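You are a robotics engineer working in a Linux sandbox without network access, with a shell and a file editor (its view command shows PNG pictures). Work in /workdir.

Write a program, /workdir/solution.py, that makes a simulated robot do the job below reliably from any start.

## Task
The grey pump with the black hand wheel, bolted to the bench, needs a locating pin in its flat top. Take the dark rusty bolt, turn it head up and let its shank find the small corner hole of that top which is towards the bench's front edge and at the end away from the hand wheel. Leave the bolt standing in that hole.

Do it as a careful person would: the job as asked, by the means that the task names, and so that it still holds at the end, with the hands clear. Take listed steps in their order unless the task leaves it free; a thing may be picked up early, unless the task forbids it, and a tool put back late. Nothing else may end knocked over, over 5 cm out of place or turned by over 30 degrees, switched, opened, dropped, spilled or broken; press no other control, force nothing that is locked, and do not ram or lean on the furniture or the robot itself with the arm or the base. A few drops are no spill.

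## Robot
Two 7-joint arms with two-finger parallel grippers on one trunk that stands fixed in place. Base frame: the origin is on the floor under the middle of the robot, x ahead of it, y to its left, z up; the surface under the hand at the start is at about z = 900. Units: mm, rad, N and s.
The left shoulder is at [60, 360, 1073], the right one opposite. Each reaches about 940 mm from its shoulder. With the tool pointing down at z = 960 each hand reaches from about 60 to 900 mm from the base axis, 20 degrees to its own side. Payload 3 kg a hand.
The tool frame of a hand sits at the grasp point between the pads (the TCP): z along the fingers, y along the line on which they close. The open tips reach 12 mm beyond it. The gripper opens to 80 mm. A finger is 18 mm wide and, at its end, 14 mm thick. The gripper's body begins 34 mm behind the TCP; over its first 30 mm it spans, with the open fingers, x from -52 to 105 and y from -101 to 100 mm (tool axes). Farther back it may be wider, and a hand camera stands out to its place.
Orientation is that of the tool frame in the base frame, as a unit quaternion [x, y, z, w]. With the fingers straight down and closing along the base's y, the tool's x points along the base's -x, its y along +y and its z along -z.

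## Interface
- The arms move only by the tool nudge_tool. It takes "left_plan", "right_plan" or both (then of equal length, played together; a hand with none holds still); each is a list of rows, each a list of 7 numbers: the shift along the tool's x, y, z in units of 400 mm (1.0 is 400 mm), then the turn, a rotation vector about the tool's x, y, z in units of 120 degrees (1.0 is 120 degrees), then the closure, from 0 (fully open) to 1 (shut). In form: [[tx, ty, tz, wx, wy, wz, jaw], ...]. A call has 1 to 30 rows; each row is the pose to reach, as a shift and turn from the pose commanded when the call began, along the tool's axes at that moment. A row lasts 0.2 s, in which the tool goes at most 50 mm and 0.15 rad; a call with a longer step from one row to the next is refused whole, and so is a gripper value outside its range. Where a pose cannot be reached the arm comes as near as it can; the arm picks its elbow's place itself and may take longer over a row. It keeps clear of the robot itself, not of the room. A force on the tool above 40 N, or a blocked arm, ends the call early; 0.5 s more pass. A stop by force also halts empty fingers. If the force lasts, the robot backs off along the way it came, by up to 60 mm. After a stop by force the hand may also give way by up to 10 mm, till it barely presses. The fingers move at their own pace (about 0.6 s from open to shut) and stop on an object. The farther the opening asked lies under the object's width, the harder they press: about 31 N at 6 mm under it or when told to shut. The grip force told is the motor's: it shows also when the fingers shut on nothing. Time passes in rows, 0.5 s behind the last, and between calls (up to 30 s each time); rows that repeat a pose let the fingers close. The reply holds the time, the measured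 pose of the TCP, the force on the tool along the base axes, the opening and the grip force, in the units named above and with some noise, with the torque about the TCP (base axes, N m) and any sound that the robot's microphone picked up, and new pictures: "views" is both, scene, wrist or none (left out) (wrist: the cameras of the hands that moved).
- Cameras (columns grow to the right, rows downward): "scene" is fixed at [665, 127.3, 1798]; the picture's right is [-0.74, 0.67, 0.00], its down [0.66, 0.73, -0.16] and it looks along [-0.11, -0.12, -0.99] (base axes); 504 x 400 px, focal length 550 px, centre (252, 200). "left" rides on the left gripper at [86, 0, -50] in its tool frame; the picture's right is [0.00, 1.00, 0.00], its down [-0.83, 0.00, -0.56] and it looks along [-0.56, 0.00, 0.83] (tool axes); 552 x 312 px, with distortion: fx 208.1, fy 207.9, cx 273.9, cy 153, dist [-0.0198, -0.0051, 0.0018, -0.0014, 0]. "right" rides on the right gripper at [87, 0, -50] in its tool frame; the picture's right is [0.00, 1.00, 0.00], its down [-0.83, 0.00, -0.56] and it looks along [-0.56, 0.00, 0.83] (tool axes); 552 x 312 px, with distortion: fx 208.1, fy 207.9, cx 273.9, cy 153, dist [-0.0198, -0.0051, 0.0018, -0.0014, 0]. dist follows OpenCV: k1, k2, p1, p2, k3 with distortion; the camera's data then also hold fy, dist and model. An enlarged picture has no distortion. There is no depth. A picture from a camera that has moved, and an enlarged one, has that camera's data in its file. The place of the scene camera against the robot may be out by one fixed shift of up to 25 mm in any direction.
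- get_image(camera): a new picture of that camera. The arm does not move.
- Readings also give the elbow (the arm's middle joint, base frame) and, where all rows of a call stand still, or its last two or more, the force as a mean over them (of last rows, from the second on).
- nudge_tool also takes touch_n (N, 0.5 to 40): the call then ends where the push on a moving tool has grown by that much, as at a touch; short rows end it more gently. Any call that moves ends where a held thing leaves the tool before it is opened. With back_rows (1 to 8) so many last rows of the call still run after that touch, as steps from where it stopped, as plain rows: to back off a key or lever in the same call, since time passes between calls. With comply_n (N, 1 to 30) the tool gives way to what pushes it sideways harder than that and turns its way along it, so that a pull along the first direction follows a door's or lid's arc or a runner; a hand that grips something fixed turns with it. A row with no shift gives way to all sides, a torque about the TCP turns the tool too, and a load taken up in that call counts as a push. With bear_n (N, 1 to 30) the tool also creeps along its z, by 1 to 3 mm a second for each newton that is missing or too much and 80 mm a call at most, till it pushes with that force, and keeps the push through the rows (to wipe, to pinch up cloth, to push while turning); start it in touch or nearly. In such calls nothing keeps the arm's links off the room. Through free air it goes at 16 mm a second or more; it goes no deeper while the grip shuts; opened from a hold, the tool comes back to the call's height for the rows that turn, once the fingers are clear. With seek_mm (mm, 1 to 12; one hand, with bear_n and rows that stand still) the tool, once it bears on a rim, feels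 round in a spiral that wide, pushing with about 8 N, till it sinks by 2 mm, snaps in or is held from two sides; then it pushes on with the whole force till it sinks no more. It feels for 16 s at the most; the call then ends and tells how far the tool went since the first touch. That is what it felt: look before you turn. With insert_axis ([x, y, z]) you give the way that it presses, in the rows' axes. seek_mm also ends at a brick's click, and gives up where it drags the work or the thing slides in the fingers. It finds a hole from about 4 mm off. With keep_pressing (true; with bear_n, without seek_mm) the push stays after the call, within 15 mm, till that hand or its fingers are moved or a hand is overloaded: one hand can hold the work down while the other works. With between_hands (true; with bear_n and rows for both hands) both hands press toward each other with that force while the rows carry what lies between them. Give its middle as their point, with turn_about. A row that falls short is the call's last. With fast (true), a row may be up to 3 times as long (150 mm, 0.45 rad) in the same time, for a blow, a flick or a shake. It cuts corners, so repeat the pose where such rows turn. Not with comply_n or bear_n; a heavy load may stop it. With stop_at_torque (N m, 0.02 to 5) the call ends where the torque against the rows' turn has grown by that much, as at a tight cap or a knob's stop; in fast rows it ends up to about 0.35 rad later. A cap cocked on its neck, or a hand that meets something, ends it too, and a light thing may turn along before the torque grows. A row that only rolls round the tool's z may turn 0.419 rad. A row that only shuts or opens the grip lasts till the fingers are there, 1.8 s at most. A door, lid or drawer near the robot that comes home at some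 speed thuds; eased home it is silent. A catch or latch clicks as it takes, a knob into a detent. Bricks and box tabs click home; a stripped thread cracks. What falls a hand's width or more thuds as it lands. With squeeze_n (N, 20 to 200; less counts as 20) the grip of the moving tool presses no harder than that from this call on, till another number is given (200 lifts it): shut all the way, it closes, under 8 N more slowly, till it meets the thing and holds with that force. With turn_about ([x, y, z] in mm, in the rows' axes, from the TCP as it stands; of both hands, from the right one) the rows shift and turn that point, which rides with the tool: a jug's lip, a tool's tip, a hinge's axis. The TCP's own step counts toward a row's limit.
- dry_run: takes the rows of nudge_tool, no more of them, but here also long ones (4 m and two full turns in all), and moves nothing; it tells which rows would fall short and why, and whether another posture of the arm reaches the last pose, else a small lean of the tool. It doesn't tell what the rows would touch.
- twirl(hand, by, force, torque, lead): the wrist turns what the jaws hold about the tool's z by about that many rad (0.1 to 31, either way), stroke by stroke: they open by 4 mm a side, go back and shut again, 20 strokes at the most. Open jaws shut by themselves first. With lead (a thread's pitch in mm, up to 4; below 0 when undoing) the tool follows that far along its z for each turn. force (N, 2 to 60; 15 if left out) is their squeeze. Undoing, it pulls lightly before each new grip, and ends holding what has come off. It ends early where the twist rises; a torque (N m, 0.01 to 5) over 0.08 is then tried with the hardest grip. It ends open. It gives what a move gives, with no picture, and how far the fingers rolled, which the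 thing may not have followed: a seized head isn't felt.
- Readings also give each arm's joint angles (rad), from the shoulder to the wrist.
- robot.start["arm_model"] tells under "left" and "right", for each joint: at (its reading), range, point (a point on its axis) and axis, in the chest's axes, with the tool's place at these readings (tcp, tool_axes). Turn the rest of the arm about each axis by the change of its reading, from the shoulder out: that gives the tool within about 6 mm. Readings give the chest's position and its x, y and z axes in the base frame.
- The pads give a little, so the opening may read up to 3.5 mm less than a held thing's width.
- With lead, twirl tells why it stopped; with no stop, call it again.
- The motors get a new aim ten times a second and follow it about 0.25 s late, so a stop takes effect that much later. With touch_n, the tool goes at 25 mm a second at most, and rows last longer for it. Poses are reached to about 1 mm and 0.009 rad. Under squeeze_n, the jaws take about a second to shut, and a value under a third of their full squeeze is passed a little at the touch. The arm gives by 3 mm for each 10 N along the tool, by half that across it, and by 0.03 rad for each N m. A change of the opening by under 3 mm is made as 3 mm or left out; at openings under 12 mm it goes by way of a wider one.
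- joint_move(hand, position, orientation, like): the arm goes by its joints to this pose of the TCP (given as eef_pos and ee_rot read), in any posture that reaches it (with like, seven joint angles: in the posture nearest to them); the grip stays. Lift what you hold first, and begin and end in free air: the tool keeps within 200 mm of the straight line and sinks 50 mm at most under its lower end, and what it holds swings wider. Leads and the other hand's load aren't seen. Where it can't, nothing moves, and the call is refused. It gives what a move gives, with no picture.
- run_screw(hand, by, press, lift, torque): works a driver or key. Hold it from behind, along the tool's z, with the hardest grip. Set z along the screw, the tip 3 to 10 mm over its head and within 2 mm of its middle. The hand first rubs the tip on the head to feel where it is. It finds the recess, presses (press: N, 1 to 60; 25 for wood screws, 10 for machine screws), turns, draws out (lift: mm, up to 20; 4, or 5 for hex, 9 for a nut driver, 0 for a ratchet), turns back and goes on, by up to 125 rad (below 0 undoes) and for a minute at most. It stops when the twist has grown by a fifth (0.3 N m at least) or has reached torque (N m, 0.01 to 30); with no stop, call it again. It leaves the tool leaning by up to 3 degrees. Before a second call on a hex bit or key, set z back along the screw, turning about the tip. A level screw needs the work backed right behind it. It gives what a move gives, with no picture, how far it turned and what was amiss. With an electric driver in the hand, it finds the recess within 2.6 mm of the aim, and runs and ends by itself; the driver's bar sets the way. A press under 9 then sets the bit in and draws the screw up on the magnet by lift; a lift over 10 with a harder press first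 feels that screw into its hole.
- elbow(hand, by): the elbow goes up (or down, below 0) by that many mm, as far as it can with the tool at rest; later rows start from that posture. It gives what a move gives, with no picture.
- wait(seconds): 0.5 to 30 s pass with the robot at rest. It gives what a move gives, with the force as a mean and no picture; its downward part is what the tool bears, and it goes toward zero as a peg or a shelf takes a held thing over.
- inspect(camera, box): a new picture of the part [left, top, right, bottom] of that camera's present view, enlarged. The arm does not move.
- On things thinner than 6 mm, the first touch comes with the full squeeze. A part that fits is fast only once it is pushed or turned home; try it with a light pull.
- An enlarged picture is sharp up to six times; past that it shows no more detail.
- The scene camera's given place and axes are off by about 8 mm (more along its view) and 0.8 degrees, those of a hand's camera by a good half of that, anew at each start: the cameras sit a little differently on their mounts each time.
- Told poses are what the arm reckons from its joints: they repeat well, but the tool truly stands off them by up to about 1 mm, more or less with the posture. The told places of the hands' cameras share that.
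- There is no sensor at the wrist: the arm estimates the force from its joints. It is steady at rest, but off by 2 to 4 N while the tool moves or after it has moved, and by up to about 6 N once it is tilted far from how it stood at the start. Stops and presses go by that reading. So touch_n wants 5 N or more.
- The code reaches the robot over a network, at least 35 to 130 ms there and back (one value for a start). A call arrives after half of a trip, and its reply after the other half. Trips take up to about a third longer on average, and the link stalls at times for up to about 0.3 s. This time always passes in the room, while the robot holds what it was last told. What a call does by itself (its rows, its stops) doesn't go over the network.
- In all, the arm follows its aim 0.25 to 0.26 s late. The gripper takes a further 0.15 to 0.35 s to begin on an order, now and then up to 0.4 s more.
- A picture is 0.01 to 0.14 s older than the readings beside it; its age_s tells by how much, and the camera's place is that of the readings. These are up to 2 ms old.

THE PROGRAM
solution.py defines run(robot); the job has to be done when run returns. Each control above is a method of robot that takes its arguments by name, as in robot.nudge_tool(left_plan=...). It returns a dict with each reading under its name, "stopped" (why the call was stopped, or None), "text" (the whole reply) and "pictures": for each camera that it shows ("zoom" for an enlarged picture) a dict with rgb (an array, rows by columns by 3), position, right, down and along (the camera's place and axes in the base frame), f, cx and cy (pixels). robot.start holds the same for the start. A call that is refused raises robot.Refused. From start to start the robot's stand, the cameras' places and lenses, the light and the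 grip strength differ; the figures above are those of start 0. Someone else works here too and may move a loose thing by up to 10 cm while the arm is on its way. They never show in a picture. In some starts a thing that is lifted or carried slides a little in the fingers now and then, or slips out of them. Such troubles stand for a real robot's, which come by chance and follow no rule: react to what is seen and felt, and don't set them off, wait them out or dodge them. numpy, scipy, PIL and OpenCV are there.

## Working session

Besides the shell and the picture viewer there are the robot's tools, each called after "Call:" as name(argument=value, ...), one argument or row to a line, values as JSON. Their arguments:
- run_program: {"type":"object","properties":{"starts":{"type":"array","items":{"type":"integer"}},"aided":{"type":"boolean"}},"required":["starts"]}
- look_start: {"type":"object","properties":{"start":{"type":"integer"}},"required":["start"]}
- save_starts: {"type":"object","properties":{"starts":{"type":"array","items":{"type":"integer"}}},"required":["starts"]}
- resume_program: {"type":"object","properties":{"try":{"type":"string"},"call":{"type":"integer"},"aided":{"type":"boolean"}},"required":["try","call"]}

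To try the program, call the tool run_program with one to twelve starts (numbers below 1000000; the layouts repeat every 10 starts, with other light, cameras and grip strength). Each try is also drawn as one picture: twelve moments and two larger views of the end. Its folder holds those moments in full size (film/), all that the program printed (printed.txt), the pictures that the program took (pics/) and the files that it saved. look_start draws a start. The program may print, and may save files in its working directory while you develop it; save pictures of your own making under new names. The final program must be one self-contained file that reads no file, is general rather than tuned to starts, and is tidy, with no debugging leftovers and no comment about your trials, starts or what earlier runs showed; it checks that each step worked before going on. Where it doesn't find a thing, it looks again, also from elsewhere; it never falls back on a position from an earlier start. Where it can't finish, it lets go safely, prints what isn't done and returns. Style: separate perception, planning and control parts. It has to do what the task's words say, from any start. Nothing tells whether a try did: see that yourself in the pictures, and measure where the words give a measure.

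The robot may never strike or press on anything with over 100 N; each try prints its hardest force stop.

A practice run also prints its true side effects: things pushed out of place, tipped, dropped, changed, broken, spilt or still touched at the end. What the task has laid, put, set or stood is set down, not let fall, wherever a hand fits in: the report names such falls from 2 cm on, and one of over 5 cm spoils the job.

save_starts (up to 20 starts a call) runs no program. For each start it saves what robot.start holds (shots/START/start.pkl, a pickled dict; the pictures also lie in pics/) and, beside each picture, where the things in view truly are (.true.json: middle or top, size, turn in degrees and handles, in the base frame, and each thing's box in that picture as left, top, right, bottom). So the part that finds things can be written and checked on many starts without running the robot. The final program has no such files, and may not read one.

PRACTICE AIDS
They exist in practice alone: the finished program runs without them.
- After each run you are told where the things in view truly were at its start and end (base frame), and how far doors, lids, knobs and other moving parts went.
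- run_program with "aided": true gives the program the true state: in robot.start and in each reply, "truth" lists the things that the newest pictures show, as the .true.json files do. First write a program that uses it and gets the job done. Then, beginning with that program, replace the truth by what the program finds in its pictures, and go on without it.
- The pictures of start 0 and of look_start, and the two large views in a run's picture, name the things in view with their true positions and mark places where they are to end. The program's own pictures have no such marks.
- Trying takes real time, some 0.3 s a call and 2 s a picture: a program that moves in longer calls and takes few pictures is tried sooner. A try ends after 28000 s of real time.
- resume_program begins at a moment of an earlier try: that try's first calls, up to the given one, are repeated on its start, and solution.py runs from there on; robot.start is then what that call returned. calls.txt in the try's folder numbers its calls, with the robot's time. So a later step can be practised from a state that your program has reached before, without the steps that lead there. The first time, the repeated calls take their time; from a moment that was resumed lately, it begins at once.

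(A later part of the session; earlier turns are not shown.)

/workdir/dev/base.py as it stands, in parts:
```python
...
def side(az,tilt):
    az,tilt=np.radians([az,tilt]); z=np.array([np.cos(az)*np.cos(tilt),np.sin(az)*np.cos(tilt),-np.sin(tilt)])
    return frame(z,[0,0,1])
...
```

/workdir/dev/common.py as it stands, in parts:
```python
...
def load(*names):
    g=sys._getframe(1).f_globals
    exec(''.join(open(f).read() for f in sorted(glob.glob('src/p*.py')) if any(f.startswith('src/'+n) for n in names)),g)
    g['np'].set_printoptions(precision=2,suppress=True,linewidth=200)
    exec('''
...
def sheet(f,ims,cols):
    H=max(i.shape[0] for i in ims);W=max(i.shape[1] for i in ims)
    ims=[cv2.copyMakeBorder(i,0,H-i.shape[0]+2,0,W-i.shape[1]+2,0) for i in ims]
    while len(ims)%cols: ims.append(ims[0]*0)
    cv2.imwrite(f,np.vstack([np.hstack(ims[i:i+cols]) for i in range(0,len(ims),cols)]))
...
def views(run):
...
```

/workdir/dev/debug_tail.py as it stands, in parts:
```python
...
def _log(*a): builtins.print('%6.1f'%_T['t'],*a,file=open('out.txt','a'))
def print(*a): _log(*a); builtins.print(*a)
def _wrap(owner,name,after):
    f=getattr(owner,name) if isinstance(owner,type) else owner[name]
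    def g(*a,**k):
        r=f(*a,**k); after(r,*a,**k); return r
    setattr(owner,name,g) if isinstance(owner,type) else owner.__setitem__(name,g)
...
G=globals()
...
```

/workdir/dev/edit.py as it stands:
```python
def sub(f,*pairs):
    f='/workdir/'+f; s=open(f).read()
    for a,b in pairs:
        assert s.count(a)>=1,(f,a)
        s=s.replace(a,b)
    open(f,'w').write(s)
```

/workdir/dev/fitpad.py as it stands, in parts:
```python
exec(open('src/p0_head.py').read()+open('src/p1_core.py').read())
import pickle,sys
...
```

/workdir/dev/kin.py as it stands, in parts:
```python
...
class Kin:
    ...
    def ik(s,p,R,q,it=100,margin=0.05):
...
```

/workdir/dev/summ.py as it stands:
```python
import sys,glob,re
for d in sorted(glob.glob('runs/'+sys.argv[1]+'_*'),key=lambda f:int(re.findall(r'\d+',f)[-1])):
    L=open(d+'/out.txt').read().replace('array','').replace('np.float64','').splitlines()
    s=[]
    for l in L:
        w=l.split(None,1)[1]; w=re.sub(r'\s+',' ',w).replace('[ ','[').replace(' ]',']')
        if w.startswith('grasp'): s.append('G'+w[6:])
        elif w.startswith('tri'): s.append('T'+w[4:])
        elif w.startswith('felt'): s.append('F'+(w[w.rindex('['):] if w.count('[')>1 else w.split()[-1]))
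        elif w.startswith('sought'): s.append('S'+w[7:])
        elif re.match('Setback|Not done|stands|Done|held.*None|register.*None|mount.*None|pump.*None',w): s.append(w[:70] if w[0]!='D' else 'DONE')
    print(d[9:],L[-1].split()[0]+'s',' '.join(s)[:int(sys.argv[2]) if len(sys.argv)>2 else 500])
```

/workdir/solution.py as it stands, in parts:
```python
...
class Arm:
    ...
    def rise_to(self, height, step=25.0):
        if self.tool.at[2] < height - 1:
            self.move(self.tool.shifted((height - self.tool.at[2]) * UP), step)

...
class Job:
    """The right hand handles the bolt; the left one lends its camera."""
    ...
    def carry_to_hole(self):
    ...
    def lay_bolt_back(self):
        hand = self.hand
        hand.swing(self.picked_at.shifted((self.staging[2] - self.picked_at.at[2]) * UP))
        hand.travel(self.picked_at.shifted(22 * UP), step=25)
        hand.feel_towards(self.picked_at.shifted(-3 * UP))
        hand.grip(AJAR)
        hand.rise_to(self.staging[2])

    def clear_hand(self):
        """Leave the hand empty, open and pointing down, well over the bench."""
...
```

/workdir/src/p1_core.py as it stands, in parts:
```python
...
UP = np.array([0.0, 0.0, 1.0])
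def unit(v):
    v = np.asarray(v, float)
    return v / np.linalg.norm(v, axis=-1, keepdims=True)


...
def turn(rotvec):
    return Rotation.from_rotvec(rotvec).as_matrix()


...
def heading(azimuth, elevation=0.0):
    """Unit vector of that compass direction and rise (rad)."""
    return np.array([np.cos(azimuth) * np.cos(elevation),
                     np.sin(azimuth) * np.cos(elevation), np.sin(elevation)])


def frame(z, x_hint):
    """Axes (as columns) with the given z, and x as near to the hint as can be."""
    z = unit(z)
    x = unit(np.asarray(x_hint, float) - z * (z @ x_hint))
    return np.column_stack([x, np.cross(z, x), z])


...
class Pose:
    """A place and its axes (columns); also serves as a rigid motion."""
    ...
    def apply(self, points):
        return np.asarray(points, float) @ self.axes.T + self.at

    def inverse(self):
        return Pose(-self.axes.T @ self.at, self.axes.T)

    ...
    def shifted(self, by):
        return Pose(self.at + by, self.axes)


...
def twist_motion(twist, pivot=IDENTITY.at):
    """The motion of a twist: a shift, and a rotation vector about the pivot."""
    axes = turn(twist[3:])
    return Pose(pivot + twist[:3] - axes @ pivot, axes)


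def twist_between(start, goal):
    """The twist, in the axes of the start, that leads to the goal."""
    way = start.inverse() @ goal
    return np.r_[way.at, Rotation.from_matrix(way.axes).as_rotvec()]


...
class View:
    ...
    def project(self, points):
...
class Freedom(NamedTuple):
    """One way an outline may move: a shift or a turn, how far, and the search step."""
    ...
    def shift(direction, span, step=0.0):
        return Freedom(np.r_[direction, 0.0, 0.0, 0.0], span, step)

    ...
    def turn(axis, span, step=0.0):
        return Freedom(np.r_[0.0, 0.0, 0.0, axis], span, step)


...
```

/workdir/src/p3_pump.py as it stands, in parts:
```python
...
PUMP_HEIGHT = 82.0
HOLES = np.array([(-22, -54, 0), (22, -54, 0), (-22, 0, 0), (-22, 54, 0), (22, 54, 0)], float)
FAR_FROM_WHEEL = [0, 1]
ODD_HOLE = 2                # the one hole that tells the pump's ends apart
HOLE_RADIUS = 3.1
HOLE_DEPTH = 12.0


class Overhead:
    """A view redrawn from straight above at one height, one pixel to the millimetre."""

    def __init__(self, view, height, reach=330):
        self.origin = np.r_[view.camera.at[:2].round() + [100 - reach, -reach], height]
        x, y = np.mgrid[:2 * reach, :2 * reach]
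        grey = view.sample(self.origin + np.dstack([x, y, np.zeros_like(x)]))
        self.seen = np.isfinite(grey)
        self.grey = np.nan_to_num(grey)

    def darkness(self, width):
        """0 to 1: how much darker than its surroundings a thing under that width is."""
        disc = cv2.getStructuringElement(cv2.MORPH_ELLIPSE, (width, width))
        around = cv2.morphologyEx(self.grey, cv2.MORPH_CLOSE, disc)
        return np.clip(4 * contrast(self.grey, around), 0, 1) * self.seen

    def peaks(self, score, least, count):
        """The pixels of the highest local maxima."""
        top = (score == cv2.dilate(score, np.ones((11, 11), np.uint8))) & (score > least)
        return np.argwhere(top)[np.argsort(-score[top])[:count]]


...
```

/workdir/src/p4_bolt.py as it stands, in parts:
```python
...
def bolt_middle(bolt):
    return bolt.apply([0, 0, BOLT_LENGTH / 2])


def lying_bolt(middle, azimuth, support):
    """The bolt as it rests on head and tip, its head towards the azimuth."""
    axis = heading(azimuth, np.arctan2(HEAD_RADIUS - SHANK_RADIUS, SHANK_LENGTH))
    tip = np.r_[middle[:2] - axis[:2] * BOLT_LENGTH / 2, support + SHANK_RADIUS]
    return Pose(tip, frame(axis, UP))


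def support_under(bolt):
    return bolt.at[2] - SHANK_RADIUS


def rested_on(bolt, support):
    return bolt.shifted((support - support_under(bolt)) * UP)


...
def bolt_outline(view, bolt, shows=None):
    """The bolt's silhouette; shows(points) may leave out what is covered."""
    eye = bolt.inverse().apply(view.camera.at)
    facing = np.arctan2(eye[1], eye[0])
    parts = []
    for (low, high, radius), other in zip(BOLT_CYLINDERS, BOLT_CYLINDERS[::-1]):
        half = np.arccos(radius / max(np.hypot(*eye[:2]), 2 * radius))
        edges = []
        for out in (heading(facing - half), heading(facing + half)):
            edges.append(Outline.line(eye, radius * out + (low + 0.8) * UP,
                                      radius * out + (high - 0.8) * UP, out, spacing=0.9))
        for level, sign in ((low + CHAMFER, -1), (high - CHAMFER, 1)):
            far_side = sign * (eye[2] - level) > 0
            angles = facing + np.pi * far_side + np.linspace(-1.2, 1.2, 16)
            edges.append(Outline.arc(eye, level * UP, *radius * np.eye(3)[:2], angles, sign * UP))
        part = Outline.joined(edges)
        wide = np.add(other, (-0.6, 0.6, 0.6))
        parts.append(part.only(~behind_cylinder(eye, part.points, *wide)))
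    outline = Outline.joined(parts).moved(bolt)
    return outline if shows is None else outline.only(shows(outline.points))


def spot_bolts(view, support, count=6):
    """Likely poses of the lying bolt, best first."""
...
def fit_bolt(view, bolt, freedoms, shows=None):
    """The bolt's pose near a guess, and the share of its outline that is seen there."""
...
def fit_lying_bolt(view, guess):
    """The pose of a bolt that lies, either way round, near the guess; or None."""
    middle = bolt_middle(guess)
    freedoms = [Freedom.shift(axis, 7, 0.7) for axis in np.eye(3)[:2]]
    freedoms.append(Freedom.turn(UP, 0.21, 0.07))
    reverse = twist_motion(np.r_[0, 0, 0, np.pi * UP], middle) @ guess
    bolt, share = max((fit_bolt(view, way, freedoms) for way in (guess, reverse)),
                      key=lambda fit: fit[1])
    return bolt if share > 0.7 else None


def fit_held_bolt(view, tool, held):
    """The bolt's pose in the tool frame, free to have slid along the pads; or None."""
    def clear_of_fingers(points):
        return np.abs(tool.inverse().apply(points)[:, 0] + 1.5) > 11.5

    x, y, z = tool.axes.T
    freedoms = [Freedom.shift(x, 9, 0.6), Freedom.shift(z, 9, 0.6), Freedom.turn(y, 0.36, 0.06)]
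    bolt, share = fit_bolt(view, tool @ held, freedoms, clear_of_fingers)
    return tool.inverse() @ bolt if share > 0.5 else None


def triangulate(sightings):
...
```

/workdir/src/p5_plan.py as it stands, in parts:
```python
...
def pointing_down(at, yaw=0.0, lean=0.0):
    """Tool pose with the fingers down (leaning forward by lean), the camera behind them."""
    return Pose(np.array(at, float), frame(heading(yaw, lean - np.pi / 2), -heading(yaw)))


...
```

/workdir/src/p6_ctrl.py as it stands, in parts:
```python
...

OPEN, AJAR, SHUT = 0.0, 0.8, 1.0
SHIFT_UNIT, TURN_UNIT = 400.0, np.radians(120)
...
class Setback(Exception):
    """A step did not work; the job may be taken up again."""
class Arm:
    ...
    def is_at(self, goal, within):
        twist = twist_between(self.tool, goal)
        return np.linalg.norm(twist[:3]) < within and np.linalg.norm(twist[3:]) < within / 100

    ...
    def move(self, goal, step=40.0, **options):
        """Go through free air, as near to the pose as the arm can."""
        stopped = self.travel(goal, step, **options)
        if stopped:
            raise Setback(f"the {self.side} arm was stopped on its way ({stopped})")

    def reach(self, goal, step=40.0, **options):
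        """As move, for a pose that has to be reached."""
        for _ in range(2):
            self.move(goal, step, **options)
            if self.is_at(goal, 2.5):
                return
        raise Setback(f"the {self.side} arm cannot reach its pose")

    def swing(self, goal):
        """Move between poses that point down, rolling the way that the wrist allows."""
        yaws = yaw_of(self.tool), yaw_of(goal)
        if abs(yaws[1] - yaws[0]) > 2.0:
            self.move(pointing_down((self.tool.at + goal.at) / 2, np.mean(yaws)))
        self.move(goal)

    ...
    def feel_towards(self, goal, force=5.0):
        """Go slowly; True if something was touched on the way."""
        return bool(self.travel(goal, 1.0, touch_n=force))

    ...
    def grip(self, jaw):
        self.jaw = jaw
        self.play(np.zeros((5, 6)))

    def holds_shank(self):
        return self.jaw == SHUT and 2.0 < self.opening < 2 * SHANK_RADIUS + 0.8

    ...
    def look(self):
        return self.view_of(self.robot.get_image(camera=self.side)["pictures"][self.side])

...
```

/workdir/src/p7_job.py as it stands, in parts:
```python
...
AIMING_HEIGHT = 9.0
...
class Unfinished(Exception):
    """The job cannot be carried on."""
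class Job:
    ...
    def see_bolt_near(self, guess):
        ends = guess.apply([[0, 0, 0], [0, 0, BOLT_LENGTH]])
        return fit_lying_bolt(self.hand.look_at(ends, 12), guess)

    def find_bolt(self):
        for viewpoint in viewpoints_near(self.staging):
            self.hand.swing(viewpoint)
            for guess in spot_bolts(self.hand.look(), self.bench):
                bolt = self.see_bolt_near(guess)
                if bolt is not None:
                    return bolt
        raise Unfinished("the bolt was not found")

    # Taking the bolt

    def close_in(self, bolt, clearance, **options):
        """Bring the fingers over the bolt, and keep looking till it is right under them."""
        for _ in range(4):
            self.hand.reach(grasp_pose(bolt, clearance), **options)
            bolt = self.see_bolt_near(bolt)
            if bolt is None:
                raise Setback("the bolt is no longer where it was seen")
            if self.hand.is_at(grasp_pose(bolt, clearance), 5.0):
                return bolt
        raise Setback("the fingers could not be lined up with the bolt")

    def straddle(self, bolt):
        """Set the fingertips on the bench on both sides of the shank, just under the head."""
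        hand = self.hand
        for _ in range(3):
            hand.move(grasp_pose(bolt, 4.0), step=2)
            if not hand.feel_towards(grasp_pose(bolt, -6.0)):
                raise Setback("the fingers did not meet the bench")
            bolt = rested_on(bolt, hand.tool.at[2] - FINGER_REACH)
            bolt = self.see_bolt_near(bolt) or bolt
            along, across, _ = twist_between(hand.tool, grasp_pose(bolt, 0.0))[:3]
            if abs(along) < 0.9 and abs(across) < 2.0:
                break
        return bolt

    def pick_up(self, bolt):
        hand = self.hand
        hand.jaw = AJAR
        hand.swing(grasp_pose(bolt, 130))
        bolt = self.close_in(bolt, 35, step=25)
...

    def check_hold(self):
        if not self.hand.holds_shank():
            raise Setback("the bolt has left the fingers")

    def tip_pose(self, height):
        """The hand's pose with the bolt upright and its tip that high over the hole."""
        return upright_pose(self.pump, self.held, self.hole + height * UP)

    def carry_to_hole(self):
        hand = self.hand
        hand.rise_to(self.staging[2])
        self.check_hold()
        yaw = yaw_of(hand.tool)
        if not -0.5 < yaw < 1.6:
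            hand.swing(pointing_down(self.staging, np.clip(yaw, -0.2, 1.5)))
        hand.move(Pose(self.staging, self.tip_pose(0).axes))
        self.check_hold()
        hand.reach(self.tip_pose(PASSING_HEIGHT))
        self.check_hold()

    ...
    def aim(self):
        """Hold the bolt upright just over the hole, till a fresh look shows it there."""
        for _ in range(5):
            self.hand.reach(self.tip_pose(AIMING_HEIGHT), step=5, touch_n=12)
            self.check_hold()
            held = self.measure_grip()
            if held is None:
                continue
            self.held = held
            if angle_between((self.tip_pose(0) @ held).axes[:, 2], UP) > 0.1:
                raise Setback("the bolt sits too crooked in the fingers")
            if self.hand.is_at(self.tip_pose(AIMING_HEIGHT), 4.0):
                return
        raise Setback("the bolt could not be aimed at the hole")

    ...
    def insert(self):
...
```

```bash
cd /workdir; cat > dev/t7.py <<'E'
import sys; sys.path.insert(0,'dev')
from common import *
load('p0','p1','p2','p3','p4','p5')
import time
for d in sorted(glob.glob('runs/01[23]_*')):
    V=views(d); L=open(d+'/out.txt').read()
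    ns=sorted({int(n) for n in re.findall(r'fit (\d+) \[[^\]]* 90\d\.?\d* *\]',L)})
    hole=V[ns[0]].pump.apply(HOLES[0]); out=[]
    for n in ns[:4]:
        v=V[n]; mid=np.array([hole[0]-2,hole[1]-221,0])
        for wrong in (-14,):
            g=lying_bolt(mid,np.radians(173),900)
            m=bolt_middle(g); ray=m-v.camera.at
            g=g.shifted(ray/ray[2]*wrong)
            m=bolt_middle(g)
            t=time.time()
            fr=[Freedom.shift(a,7,0.7) for a in np.eye(3)[:2]]+[Freedom.turn(UP,0.21,0.07),Freedom.shift(ray/ray[2],16,8)]
            b,s=fit_bolt(v,g,fr)
            b0,s0=fit_bolt(v,g,fr[:3])
            out.append('%5.1f %.2f (%.2f)'%(support_under(b)-900,s,s0))
    print(d[9:],' | '.join(out),round(time.time()-t,2))
E
python dev/t7.py
cat > dev/t8.py <<'E'
import sys; sys.path.insert(0,'dev')
from common import *
from kin import *
load('p0','p1','p2','p3','p4','p5')
st=pickle.load(open('shots/0/start.pkl','rb')); K=Kin(st,'right'); print(K.lim); print(K.P,K.tcp)
for y in (-300,-115,50):
  for lean in (0,0.15,0.3):
    for z in (912,975,1042):
      q=K.q0; best=None
      for x in range(600,1000,5):
        T=pointing_down([x,y,z],0,lean); q2=K.ik(T.at,T.axes,q)
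        if q2 is None: break
        q=q2; best=T
      w=best.apply([0,0,-210])-[60,-360,1073]
      print(y,lean,z,best.at[0],'wrist dist',np.linalg.norm(w).round(),np.hypot(*w[:2]).round(),q.round(2),round(np.arctan2(w[1],w[0]),2))
E
python dev/t8.py
```

```text
start32   4.3 0.96 (0.80) |  -1.1 1.00 (0.59) |  -1.1 1.00 (0.65) |  -4.5 0.88 (0.57) 0.29
start33  -1.0 0.88 (0.81) |  -0.5 0.98 (0.62) |  -0.7 0.98 (0.58) |  -0.2 0.96 (0.49) 0.29
start34  -1.8 0.91 (0.81) |  -1.1 1.00 (0.60) |  -1.0 1.00 (0.58) |  -0.8 0.96 (0.56) 0.22
start35  -0.7 0.89 (0.86) |  -1.1 0.99 (0.63) |  -4.7 0.91 (0.61) |  -1.1 0.99 (0.62) 0.3
start36  -0.0 0.86 (0.79) |  -1.0 1.00 (0.58) |  -0.9 0.98 (0.62) |  -0.7 0.99 (0.51) 0.25
start37  -2.1 0.91 (0.83) |  -0.9 1.00 (0.63) |  -0.7 0.99 (0.61) |  -0.5 0.98 (0.51) 0.24
start38  -1.8 0.92 (0.86) |  -0.9 1.00 (0.65) |  -0.9 0.98 (0.61) |   0.4 0.92 (0.55) 0.26
start39  -0.6 0.88 (0.79) |  -1.2 1.00 (0.56) |  -1.1 0.98 (0.54) |  -0.9 1.00 (0.55) 0.25
start40   4.7 0.92 (0.80) |  -0.9 1.00 (0.60) |  -4.7 0.91 (0.61) |  -0.9 1.00 (0.55) 0.25
start41  -1.8 0.94 (0.88) |  -1.0 0.99 (0.61) |  -1.0 0.97 (0.63) |  -0.8 0.97 (0.56) 0.24
start42  -0.2 0.93 (0.84) |   0.4 1.00 (0.60) |   0.1 0.98 (0.58) |   0.3 0.97 (0.60) 0.24
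start43   4.2 0.93 (0.79) |  -1.0 1.00 (0.59) |  -4.4 0.89 (0.62) |  -0.7 0.97 (0.58) 0.24
start44  -1.5 0.93 (0.83) |  -0.7 1.00 (0.58) |  -4.5 0.92 (0.57) |  -0.7 0.97 (0.51) 0.27
start45  -0.5 0.94 (0.84) |  -0.3 1.00 (0.56) |  -0.5 0.99 (0.57) |  -0.2 0.98 (0.59) 0.25
start46   5.0 0.88 (0.79) |  -0.6 1.00 (0.60) |  -4.2 0.90 (0.59) |  -0.5 0.96 (0.50) 0.29
start47  -3.4 0.92 (0.87) |  -1.5 1.00 (0.61) |  -1.4 1.00 (0.59) |  -1.5 0.98 (0.54) 0.27
start48   4.1 0.97 (0.82) |  -1.3 1.00 (0.58) |  -4.7 0.92 (0.58) |  -1.4 0.95 (0.58) 0.25
start49  -0.6 0.89 (0.81) |  -0.5 1.00 (0.61) |  -4.4 0.90 (0.67) |  -0.5 0.99 (0.54) 0.26
start50   5.0 0.93 (0.79) |  -0.9 1.00 (0.60) |  -4.2 0.91 (0.57) |  -0.7 0.97 (0.53) 0.25
start51  -1.3 0.92 (0.88) |  -1.6 1.00 (0.66) |  -4.7 0.89 (0.75) |  -1.3 0.97 (0.70) 0.27
start52  -1.2 0.93 (0.83) |  -0.7 0.97 (0.65) |  -0.7 0.96 (0.58) |  -0.5 0.94 (0.54) 0.28
start53   4.8 0.90 (0.78) |  -1.0 1.00 (0.58) |  -1.0 1.00 (0.58) |  -4.6 0.87 (0.56) 0.23
[[-2.86  2.86]
 [-1.73  1.73]
 [-2.86  2.86]
 [ 0.1   3.04]
 [-2.86  2.86]
 [-0.58  3.12]
 [-3.65  2.08]]
[[  60.1 -360.1 1073. ]
 [  60.1 -360.1 1073. ]
 [  -0.3 -378.4 1382.6]
 [  74.2 -347.  1399. ]
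 [ 430.1 -196.7 1470. ]
 [ 430.1 -196.7 1470. ]
 [ 511.3 -162.9 1362.9]] [ 511.3 -163.  1262.9]
-300 0 912 860.0 wrist dist 804.0 802.0 [ 0.09  1.14 -0.05  0.67  0.05  1.33  0.06] 0.07
-300 0 975 855.0 wrist dist 805.0 797.0 [ 0.1   1.08 -0.06  0.61  0.05  1.45  0.06] 0.08
-300 0 1042 840.0 wrist dist 803.0 782.0 [ 0.1   0.96 -0.06  0.66  0.05  1.52  0.06] 0.08
-300 0.15 912 890.0 wrist dist 802.0 801.0 [ 0.09  1.15 -0.04  0.69  0.02  1.15  0.07] 0.07
-300 0.15 975 885.0 wrist dist 803.0 796.0 [ 0.1   1.07 -0.05  0.68  0.03  1.24  0.07] 0.08
-300 0.15 1042 875.0 wrist dist 806.0 786.0 [ 0.1   1.01 -0.06  0.62  0.04  1.37  0.06] 0.08
-300 0.3 912 920.0 wrist dist 801.0 800.0 [ 0.08  1.21 -0.01  0.63 -0.02  1.    0.08] 0.08
-300 0.3 975 915.0 wrist dist 802.0 795.0 [ 0.09  1.1  -0.03  0.67  0.01  1.07  0.07] 0.08
-300 0.3 1042 905.0 wrist dist 803.0 785.0 [ 0.1   1.01 -0.05  0.67  0.02  1.17  0.07] 0.08
-115 0 912 825.0 wrist dist 805.0 803.0 [ 0.28  1.16  0.07  0.64 -0.07  1.34  0.33] 0.31
-115 0 975 820.0 wrist dist 806.0 799.0 [ 0.29  1.12  0.07  0.55 -0.07  1.47  0.33] 0.31
-115 0 1042 805.0 wrist dist 804.0 784.0 [ 0.29  1.    0.08  0.59 -0.06  1.55  0.33] 0.32
-115 0.15 912 855.0 wrist dist 803.0 802.0 [ 0.27  1.17  0.09  0.66 -0.14  1.17  0.35] 0.31
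-115 0.15 975 850.0 wrist dist 805.0 797.0 [ 0.28  1.09  0.09  0.64 -0.13  1.27  0.34] 0.31
-115 0.15 1042 840.0 wrist dist 807.0 788.0 [ 0.29  1.07  0.08  0.51 -0.12  1.42  0.33] 0.32
-115 0.3 912 885.0 wrist dist 802.0 801.0 [ 0.26  1.23  0.13  0.6  -0.24  1.04  0.38] 0.31
-115 0.3 975 880.0 wrist dist 803.0 797.0 [ 0.26  1.12  0.12  0.63 -0.22  1.11  0.37] 0.31
-115 0.3 1042 870.0 wrist dist 805.0 787.0 [ 0.27  1.04  0.11  0.61 -0.2   1.21  0.36] 0.32
50 0 912 750.0 wrist dist 804.0 803.0 [ 0.47  1.15  0.17  0.66 -0.16  1.34  0.58] 0.54
50 0 975 745.0 wrist dist 806.0 798.0 [ 0.48  1.12  0.18  0.56 -0.16  1.47  0.58] 0.54
50 0 1042 730.0 wrist dist 806.0 785.0 [ 0.49  1.06  0.19  0.49 -0.16  1.6   0.58] 0.55
50 0.15 912 780.0 wrist dist 803.0 801.0 [ 0.46  1.16  0.18  0.68 -0.25  1.19  0.61] 0.54
50 0.15 975 775.0 wrist dist 805.0 797.0 [ 0.47  1.09  0.19  0.64 -0.25  1.29  0.6 ] 0.54
50 0.15 1042 760.0 wrist dist 804.0 784.0 [ 0.47  0.99  0.2   0.66 -0.25  1.38  0.6 ] 0.55
50 0.3 912 810.0 wrist dist 802.0 801.0 [ 0.45  1.21  0.2   0.63 -0.38  1.07  0.65] 0.54
50 0.3 975 805.0 wrist dist 803.0 797.0 [ 0.46  1.12  0.2   0.64 -0.36  1.15  0.63] 0.54
50 0.3 1042 795.0 wrist dist 806.0 788.0 [ 0.47  1.06  0.21  0.56 -0.35  1.27  0.61] 0.55
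```

```bash
cd /workdir; cp -r src /tmp/src_013; mkdir -p bak; cp -r src bak/src_013; python - <<'E'
import sys; sys.path.insert(0,'dev')
from edit import sub
s=open('src/p1_core.py').read().rstrip('\n')+'\n'; open('src/p1_core.py','w').write(s)
sub('src/p1_core.py',
('''def frame(z, x_hint):''','''def azimuth_of(direction):
    return np.arctan2(direction[1], direction[0])


def frame(z, x_hint):'''))
sub('src/p4_bolt.py',
("facing = np.arctan2(eye[1], eye[0])","facing = azimuth_of(eye)"),
('''    """The pose of a bolt that lies, either way round, near the guess; or None."""
    middle = bolt_middle(guess)
    freedoms = [Freedom.shift(axis, 7, 0.7) for axis in np.eye(3)[:2]]
    freedoms.append(Freedom.turn(UP, 0.21, 0.07))
    reverse = twist_motion(np.r_[0, 0, 0, np.pi * UP], middle) @ guess
    bolt, share = max((fit_bolt(view, way, freedoms) for way in (guess, reverse)),
                      key=lambda fit: fit[1])
    return bolt if share > 0.7 else None
''','''    """The pose of a bolt that lies, either way round, near the guess; or None.

    It is taken to lie at another height only where its size in the picture clearly says so.
    """
    middle = bolt_middle(guess)
    reverse = twist_motion(np.r_[0, 0, 0, np.pi * UP], middle) @ guess

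    def better_way(freedoms):
        return max((fit_bolt(view, way, freedoms) for way in (guess, reverse)),
                   key=lambda fit: fit[1])

    level = [Freedom.shift(axis, 7, 0.7) for axis in np.eye(3)[:2]]
    level.append(Freedom.turn(UP, 0.21, 0.07))
    bolt, share = better_way(level)
    if share < 0.85:
        nearer = Freedom.shift(unit(view.camera.at - middle), 20, 5)
        raised, raised_share = better_way(level + [nearer])
        if raised_share > max(share + 0.12, 0.85):
            return raised
    return bolt if share > 0.7 else None
'''))
E
cat > src/p5_plan.py <<'E'


# ------------------------------------------------------------------ planning

NOMINAL_BENCH = 900.0
RIGHT_SHOULDER = np.array([60.0, -360.0, 1073.0])
WRIST_IN_TOOL, WRIST_REACH = np.array([0.0, 0.0, -210.0]), 780.0
ROLL_MIDDLE, ROLL_SPAN = 0.78, 2.7      # the wrist's range, counted from facing outward
PITCH_RANGE = np.radians([-2, 25])      # of the fingers under the level, at the hole
CAMERA_IN_TOOL = Pose(np.array([86.0, 0.0, -50.0]), frame([-0.56, 0, 0.83], [1, 0, 0]))
GRIPPER_RIM = np.array([(x, side * y, -34.0) for side in (-1, 1) for x, y in (
    (-52, 0), (-45, 50), (-35, 101), (35, 101), (70, 60), (105, 45), (105, 0))])
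FINGER_REACH, FINGERTIP_HALF_WIDTH = 12.3, 7.5
GRIP_FROM_TIP = 23.0                    # the pads' middle along the bolt, just under its head
PUMP_BOX = np.array([(-50.0, -90.0, -PUMP_HEIGHT), (50.0, 115.0, 5.0)])


def pointing_down(at, yaw=0.0, lean=0.0):
    """Tool pose with the fingers down (leaning forward by lean), the camera behind them."""
    return Pose(np.array(at, float), frame(heading(yaw, lean - np.pi / 2), -heading(yaw)))


def roll_of(tool):
    """How far the right wrist is rolled from the middle of its range, with the fingers down."""
    roll = azimuth_of(tool.axes[:, 1]) - np.pi / 2 - azimuth_of(tool.at - RIGHT_SHOULDER)
    return (roll - ROLL_MIDDLE + np.pi) % (2 * np.pi) - np.pi


def yaw_of(tool):
    """The direction that the right camera faces, counted without a jump in the wrist's range."""
    return azimuth_of(tool.at - RIGHT_SHOULDER) + ROLL_MIDDLE + roll_of(tool)


BENCH_MIDDLE = np.array([700.0, 100.0, NOMINAL_BENCH])
LEFT_REST = pointing_down([480, 400, 1230])
PAD_VIEWPOINTS = [pointing_down(at, lean=-0.52)
                  for at in ([470, -200, 1080], [480, -60, 1080], [520, -320, 1100])]
BENCH_VIEWPOINTS = [pointing_down(at, np.radians(yaw)) for at, yaw in (
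    ([660, -90, 1090], 0), ([650, 110, 1130], 30), ([540, -60, 1100], 0),
    ([700, -250, 1090], 20), ([540, 170, 1140], 45), ([540, -300, 1100], 0))]


def viewpoints_near(point):
    """The bench's viewpoints, the nearest to a point first."""
    return sorted(BENCH_VIEWPOINTS, key=lambda pose: np.linalg.norm(pose.at - point))


def target_hole(pump):
    """Of the corner holes away from the hand wheel, the one nearer the bench's front."""
    return min(pump.apply(HOLES[FAR_FROM_WHEEL]), key=lambda hole: hole[0])


class Grasp(NamedTuple):
    """Fingers astride the shank, with the hand's camera at the head's end."""
    skew: float     # of the pads against the shank, which they square as they shut
    lean: float     # of the fingers towards the tip, for a longer reach

    @property
    def tcp_height(self):
        """Of the TCP over what the fingertips stand on."""
        return FINGER_REACH * np.cos(self.lean) + FINGERTIP_HALF_WIDTH * np.sin(self.lean)

    def pose(self, bolt, clearance=0.0):
        """The tool's pose with the fingertips that far over the bolt's support."""
        tool = pointing_down(bolt.apply([0, 0, GRIP_FROM_TIP]),
                             azimuth_of(-bolt.axes[:, 2]) + self.skew, self.lean)
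        rise = support_under(bolt) + self.tcp_height - tool.at[2]
        return tool.shifted(tool.axes[:, 2] * rise / tool.axes[2, 2] + clearance * UP)


def plan_grasp(bolt, pump):
    """The plainest grasp that the arm reaches with the gripper clear of the pump."""
    def cost(grasp):
        tool = grasp.pose(bolt)
        too_far = np.linalg.norm(tool.apply(WRIST_IN_TOOL) - RIGHT_SHOULDER) - WRIST_REACH
        too_rolled = abs(roll_of(tool)) - ROLL_SPAN
        rim = (pump.inverse() @ tool).apply(GRIPPER_RIM)
        in_pump = np.minimum(rim - PUMP_BOX[0], PUMP_BOX[1] - rim).min(axis=1).max()
        excess = np.maximum([too_far, 300 * too_rolled, in_pump], 0).sum()
        return excess + 5 * (abs(grasp.skew) + grasp.lean)

    return min((Grasp(skew, lean) for skew in (0, -0.25, 0.25, -0.5, 0.5)
                for lean in (0, 0.13, 0.26)), key=cost)


def between_pads(tool, bolt):
    """The bolt in the tool frame once the pads have squared it between them."""
    lying = tool.inverse() @ bolt
    axis = unit(lying.axes[:, 2] * [1, 0, 1])
    gripped = lying.apply([0, 0, GRIP_FROM_TIP]) * [1, 0, 1]
    return Pose(gripped - GRIP_FROM_TIP * axis, frame(axis, [0, 1, 0]))


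def approach_azimuth(pump):
    """The fingers come in level from the end away from the wheel, clear of the plungers."""
    return azimuth_of(pump.axes[:, 1]) - np.radians(5)


def upright_pose(pump, held, tip):
    """Tool pose that holds the bolt head up, as nearly as the arm allows, with its tip there."""
    pitch = np.clip(np.arctan2(-held.axes[2, 2], held.axes[0, 2]), *PITCH_RANGE)
    axes = frame(heading(approach_azimuth(pump), -pitch), UP)
    return Pose(tip - axes @ held.at, axes)


def staging_point(pump, hole):
    """Over free bench short of the pump, where the hand has room to turn."""
    return hole - 190 * heading(approach_azimuth(pump)) + 50 * UP


def observer_poses(pump, hole):
    """Poses from which the left camera sees the hole, and the held bolt from its side."""
    poses = []
    for round_by, rise in np.radians([(35, 27), (82, 25), (58, 25)]):
        eye = hole + 260 * heading(approach_azimuth(pump) + round_by, rise)
        poses.append(Pose(eye, frame(hole - 40 * UP - eye, -UP)) @ CAMERA_IN_TOOL.inverse())
    return poses
E
python - <<'E'
import sys; sys.path.insert(0,'/workdir/dev')
from edit import sub
s=open('/workdir/src/p7_job.py').read()
a=s.index("    def find_bolt(self):"); b=s.index("    def check_hold(self):")
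s=s[:a]+'''    def find_bolt(self):
        """The bolt where it lies: on the bench or, if it has slipped, on the pump's top."""
        for viewpoint in viewpoints_near(self.staging):
            self.hand.swing(viewpoint)
            view = self.hand.look()
            on_bench = spot_bolts(view, self.bench)
            on_pump = [guess for guess in spot_bolts(view, self.hole[2])
                       if is_over_top(self.pump, bolt_middle(guess))]
            for guess in on_pump + on_bench:
                bolt = self.see_bolt_near(guess)
                if bolt is not None:
                    return bolt
        raise Unfinished("the bolt was not found")

    # Taking the bolt

    def close_in(self, bolt, grasp, clearance):
        """Bring the fingers over the bolt, and keep looking till it is right under them."""
        for _ in range(4):
            self.hand.reach_gently(grasp.pose(bolt, clearance))
            bolt = self.see_bolt_near(bolt)
            if bolt is None:
                raise Setback("the bolt is no longer where it was seen")
            if self.hand.is_at(grasp.pose(bolt, clearance), 5.0):
                return bolt
        raise Setback("the fingers could not be lined up with the bolt")

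    def straddle(self, bolt, grasp):
        """Set the fingertips down on both sides of the shank, just under the head."""
        hand = self.hand
        for _ in range(3):
            hand.move(grasp.pose(bolt, 4.0), step=2)
            if not hand.feel_towards(grasp.pose(bolt, -6.0)):
                raise Setback("the fingers did not meet what the bolt lies on")
            bolt = rested_on(bolt, hand.tool.at[2] - grasp.tcp_height)
            bolt = self.see_bolt_near(bolt) or bolt
            along, across, _ = twist_between(hand.tool, grasp.pose(bolt))[:3]
            if abs(along) < 0.9 and abs(across) < 2.0:
                break
        return bolt

    def pick_up(self, bolt):
        hand = self.hand
        grasp = plan_grasp(bolt, self.pump)
        hand.jaw = WIDE if grasp.skew else AJAR
        hand.swing(grasp.pose(bolt, 120))
        for clearance in (45, 9):
            bolt = self.close_in(bolt, grasp, clearance)
        bolt = self.straddle(bolt, grasp)
        hand.grip(SHUT)
        if not hand.holds_shank():
            raise Setback("the fingers did not close on the shank")
        self.picked_at, self.held = hand.tool, between_pads(hand.tool, bolt)

'''+s[b:]
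open('/workdir/src/p7_job.py','w').write(s)
sub('src/p7_job.py',
('''        yaw = yaw_of(hand.tool)
        if not -0.5 < yaw < 1.6:
            hand.swing(pointing_down(self.staging, np.clip(yaw, -0.2, 1.5)))
''','''        hand.swing(pointing_down(self.staging, np.clip(yaw_of(hand.tool), -0.2, 1.5)))
'''),
("self.hand.reach(self.tip_pose(AIMING_HEIGHT), step=5, touch_n=12)","self.hand.reach_gently(self.tip_pose(AIMING_HEIGHT))"))
sub('src/p6_ctrl.py',
("OPEN, AJAR, SHUT = 0.0, 0.8, 1.0","OPEN, WIDE, AJAR, SHUT = 0.0, 0.68, 0.8, 1.0"),
('''    def swing(self, goal):''','''    def reach_gently(self, goal):
        """As reach, close to things: slowly, and stopping at a light touch."""
        self.reach(goal, step=5, touch_n=12)

    def swing(self, goal):'''))
sub('src/p3_pump.py',
("HOLE_RADIUS = 3.1\n","TOP_HALF_SIZE = (32.0, 66.0)\nHOLE_RADIUS = 3.1\n"),
('''class Overhead:''','''def is_over_top(pump, point):
    return np.all(np.abs(pump.inverse().apply(point)[:2]) < TOP_HALF_SIZE)


class Overhead:'''))
E
cat > dev/t9.py <<'E'
import sys; sys.path.insert(0,'dev')
from common import *
load('p0','p1','p2','p3','p4','p5')
V=views('runs/012_start39'); pump=V[12].pump
def box(v,lo,hi):
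    im=(255*(v.rgb/255)**.7).astype(np.uint8)[...,::-1].copy(); im=cv2.resize(im,None,fx=2,fy=2,interpolation=cv2.INTER_CUBIC)
    for lo,hi,c in ((PUMP_BOX[0],PUMP_BOX[1],(0,255,0)),((-32,-66,0),(32,66,0),(0,0,255))):
        C=np.array([[x,y,z] for x in (lo[0],hi[0]) for y in (lo[1],hi[1]) for z in (lo[2],hi[2])],float)
        for i in range(8):
            for j in range(i):
                if bin(i^j).count('1')==1:
                    P=v.project(pump.apply(np.linspace(C[i],C[j],20)))*2+.5
                    cv2.polylines(im,[P.astype(np.int32)],False,c)
    return im
sheet('/tmp/b.png',[box(V[n],0,0) for n in (2,11,12,17)],2)
E
python dev/t9.py
```

```text
(no output)
```

View /tmp/b.png

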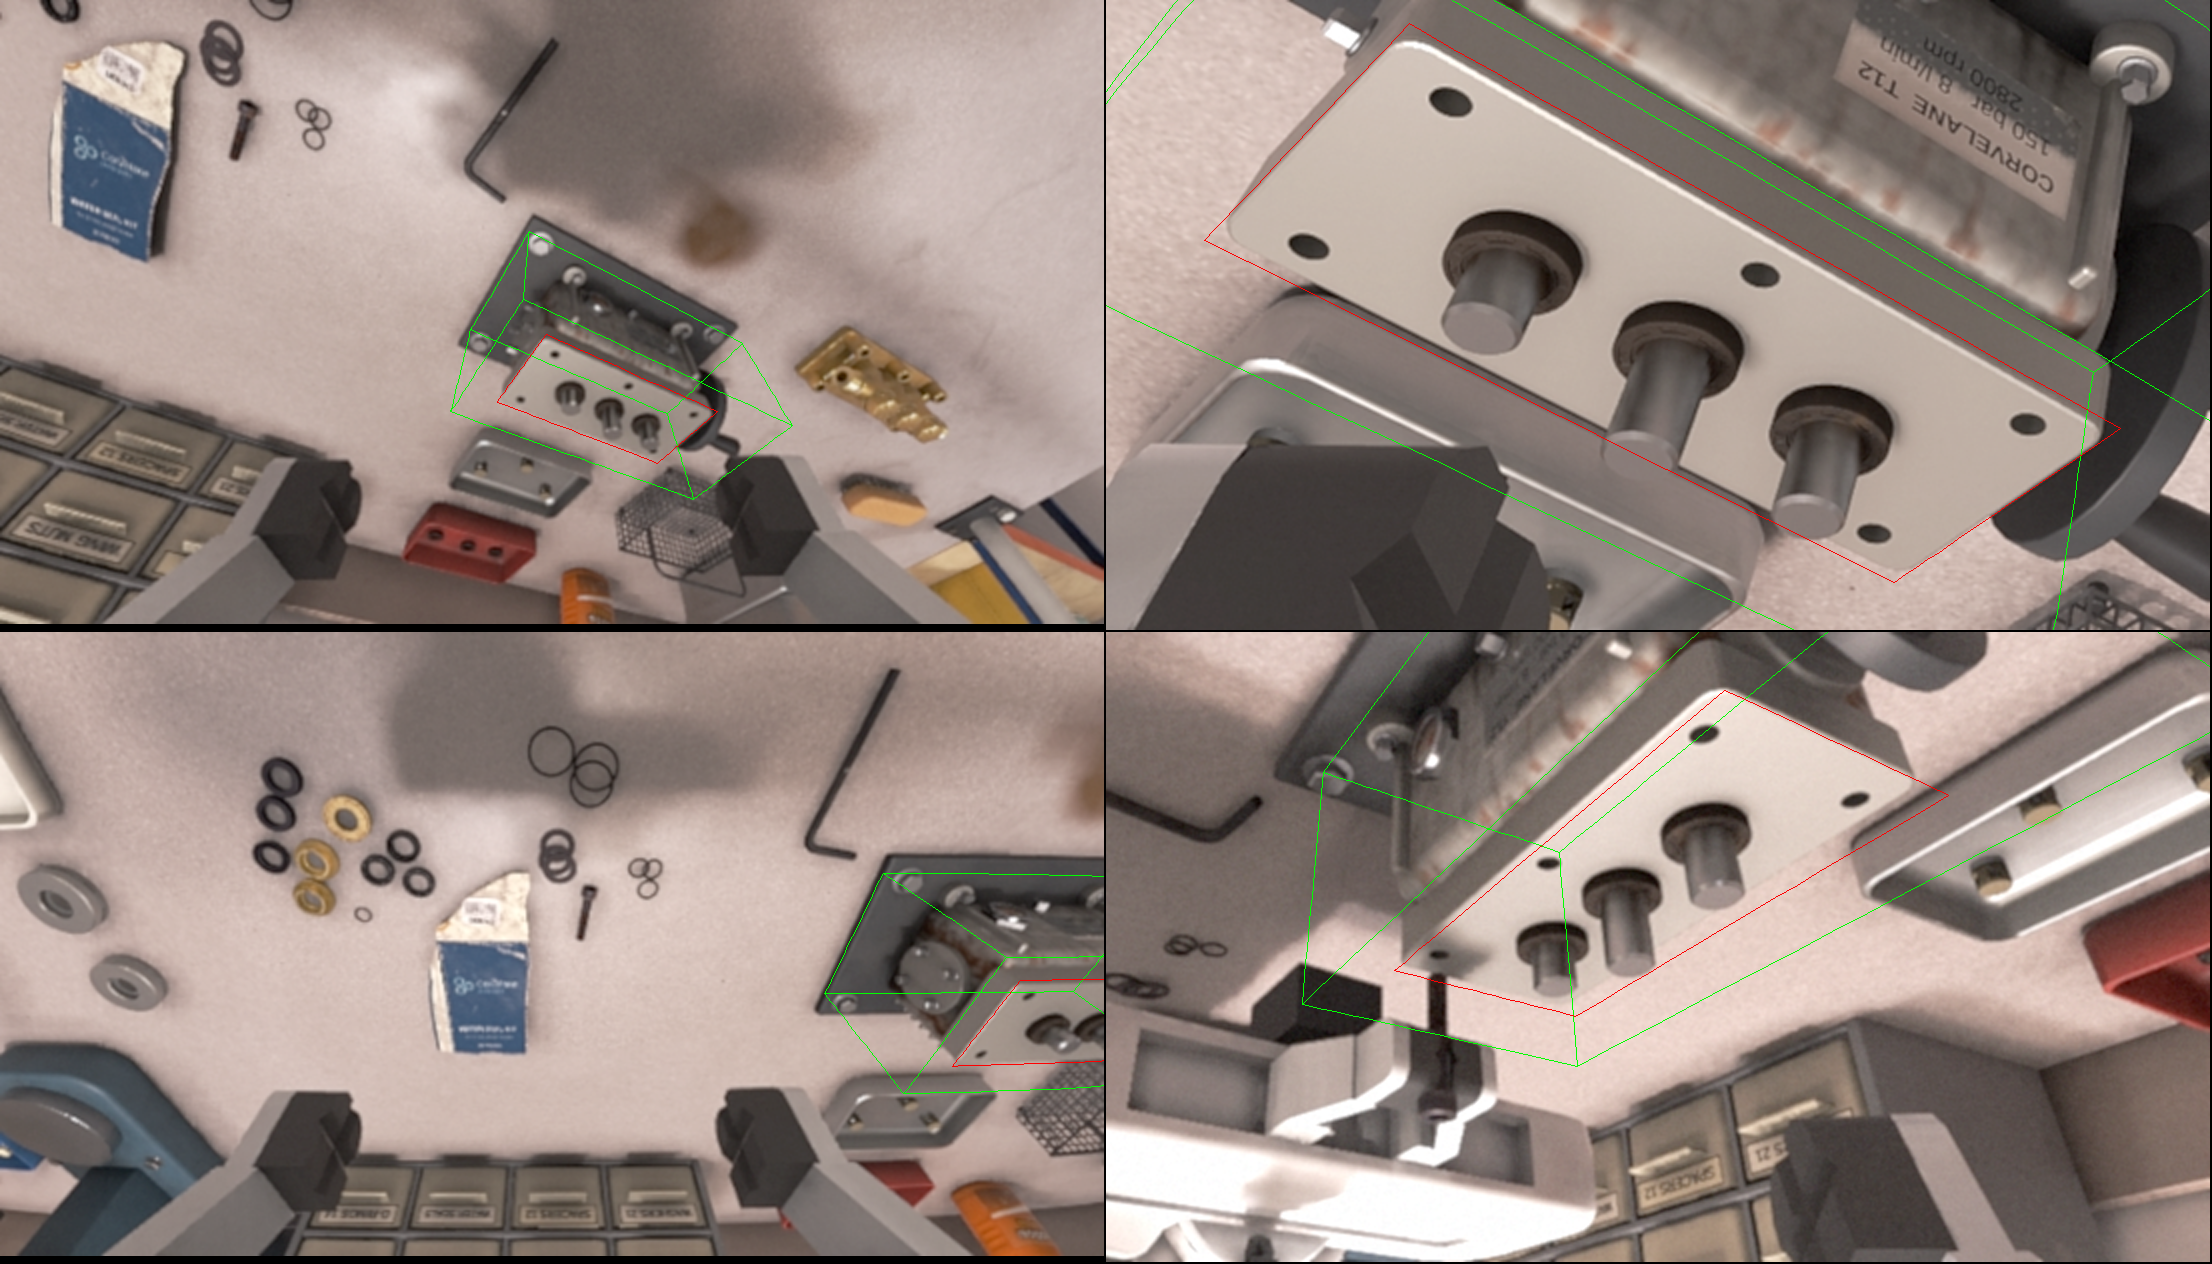

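```bash
cd /workdir; python - <<'E'
import sys; sys.path.insert(0,'dev')
from edit import sub
sub('src/p5_plan.py',("[(-50.0, -90.0, -PUMP_HEIGHT), (50.0, 115.0, 5.0)]","[(-45.0, -85.0, -PUMP_HEIGHT), (45.0, 115.0, 5.0)]"))
import pickle
keys={tuple(round(x) for x in pickle.load(open(f'shots/{i}/start.pkl','rb'))['right_eef_pos']):i for i in range(20)}
print(len(keys))
open('dev/keys.py','w').write('_KEYS=%r\n'%keys)
E
cat >> dev/debug_tail.py <<'E'
_wrap(G,'plan_grasp',lambda r,b,*a:_log('plan',tuple(r),bolt_middle(b),round(np.degrees(azimuth_of(-b.axes[:,2])))))
_wrap(G,'fit_lying_bolt',lambda r,v,*a:_log('lying',v.n,r and bolt_middle(r)))
E
cat > dev/stage_tail.py <<'E'
def _put(job,dx,dy,yaw,skew=0,lean=0,dz=0):
    keep=G['plan_grasp']; g=Grasp(skew,lean)
    bolt=job.find_bolt(); G['plan_grasp']=lambda *a:g
    job.pick_up(bolt); G['plan_grasp']=keep
    target=lying_bolt(bolt_middle(bolt)+[dx,dy,0],np.radians(yaw)+np.pi,job.bench+dz)
    job.hand.rise_to(1032); job.picked_at=g.pose(target)
    job.lay_bolt_back(); job.clear_hand()
def _drop(job,where,off=(0,0,0)):
    job.pick_up(job.find_bolt()); h=job.hand
    if where=='lift': h.rise_to(950+off[2])
    else:
        job.carry_to_hole()
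        h.move(Pose(job.staging+off,h.tool.axes) if where=='staging' else h.tool.shifted(np.array(off)),step=10)
    h.grip(AJAR); job.clear_hand()
_fp=Job.find_pump
def _staged(job):
    _fp(job); sc=_SC[_KEYS[tuple(round(x) for x in job.hand.robot.start['right_eef_pos'])]]
    (_drop if isinstance(sc[0],str) else _put)(job,*sc); job.held=None
    _log('STAGED',sc)
Job.find_pump=_staged
E
cat > dev/sc.py <<'E'
_SC={0:(70,70,-7,0,.26),1:(100,0,-7,0,.26),2:(10,98,5),3:(40,30,258,np.pi),4:(10,30,90),5:(30,10,180),6:(10,0,-75),7:(-95,60,135),8:('staging',),9:(70,-77,0,0,0,14),10:('hole',(5,3,0)),11:(19,225,0,0,0,82)}
E
cat > build.sh <<'E'
#!/bin/bash
cd /workdir; cat src/p*.py > solution.py; [ -n "$1" ] && cat dev/debug_tail.py >> solution.py
[ "$1" = stage ] && cat dev/keys.py dev/sc.py dev/stage_tail.py >> solution.py
python -c "import solution"; rm -rf __pycache__; wc -l solution.py
E
sed -i "s/elif re.match('Setback/elif w.startswith('STAGED'): s=[w]\n        elif re.match('plan|Setback/" dev/summ.py
./build.sh stage
```

```text
20
1059 solution.py
```

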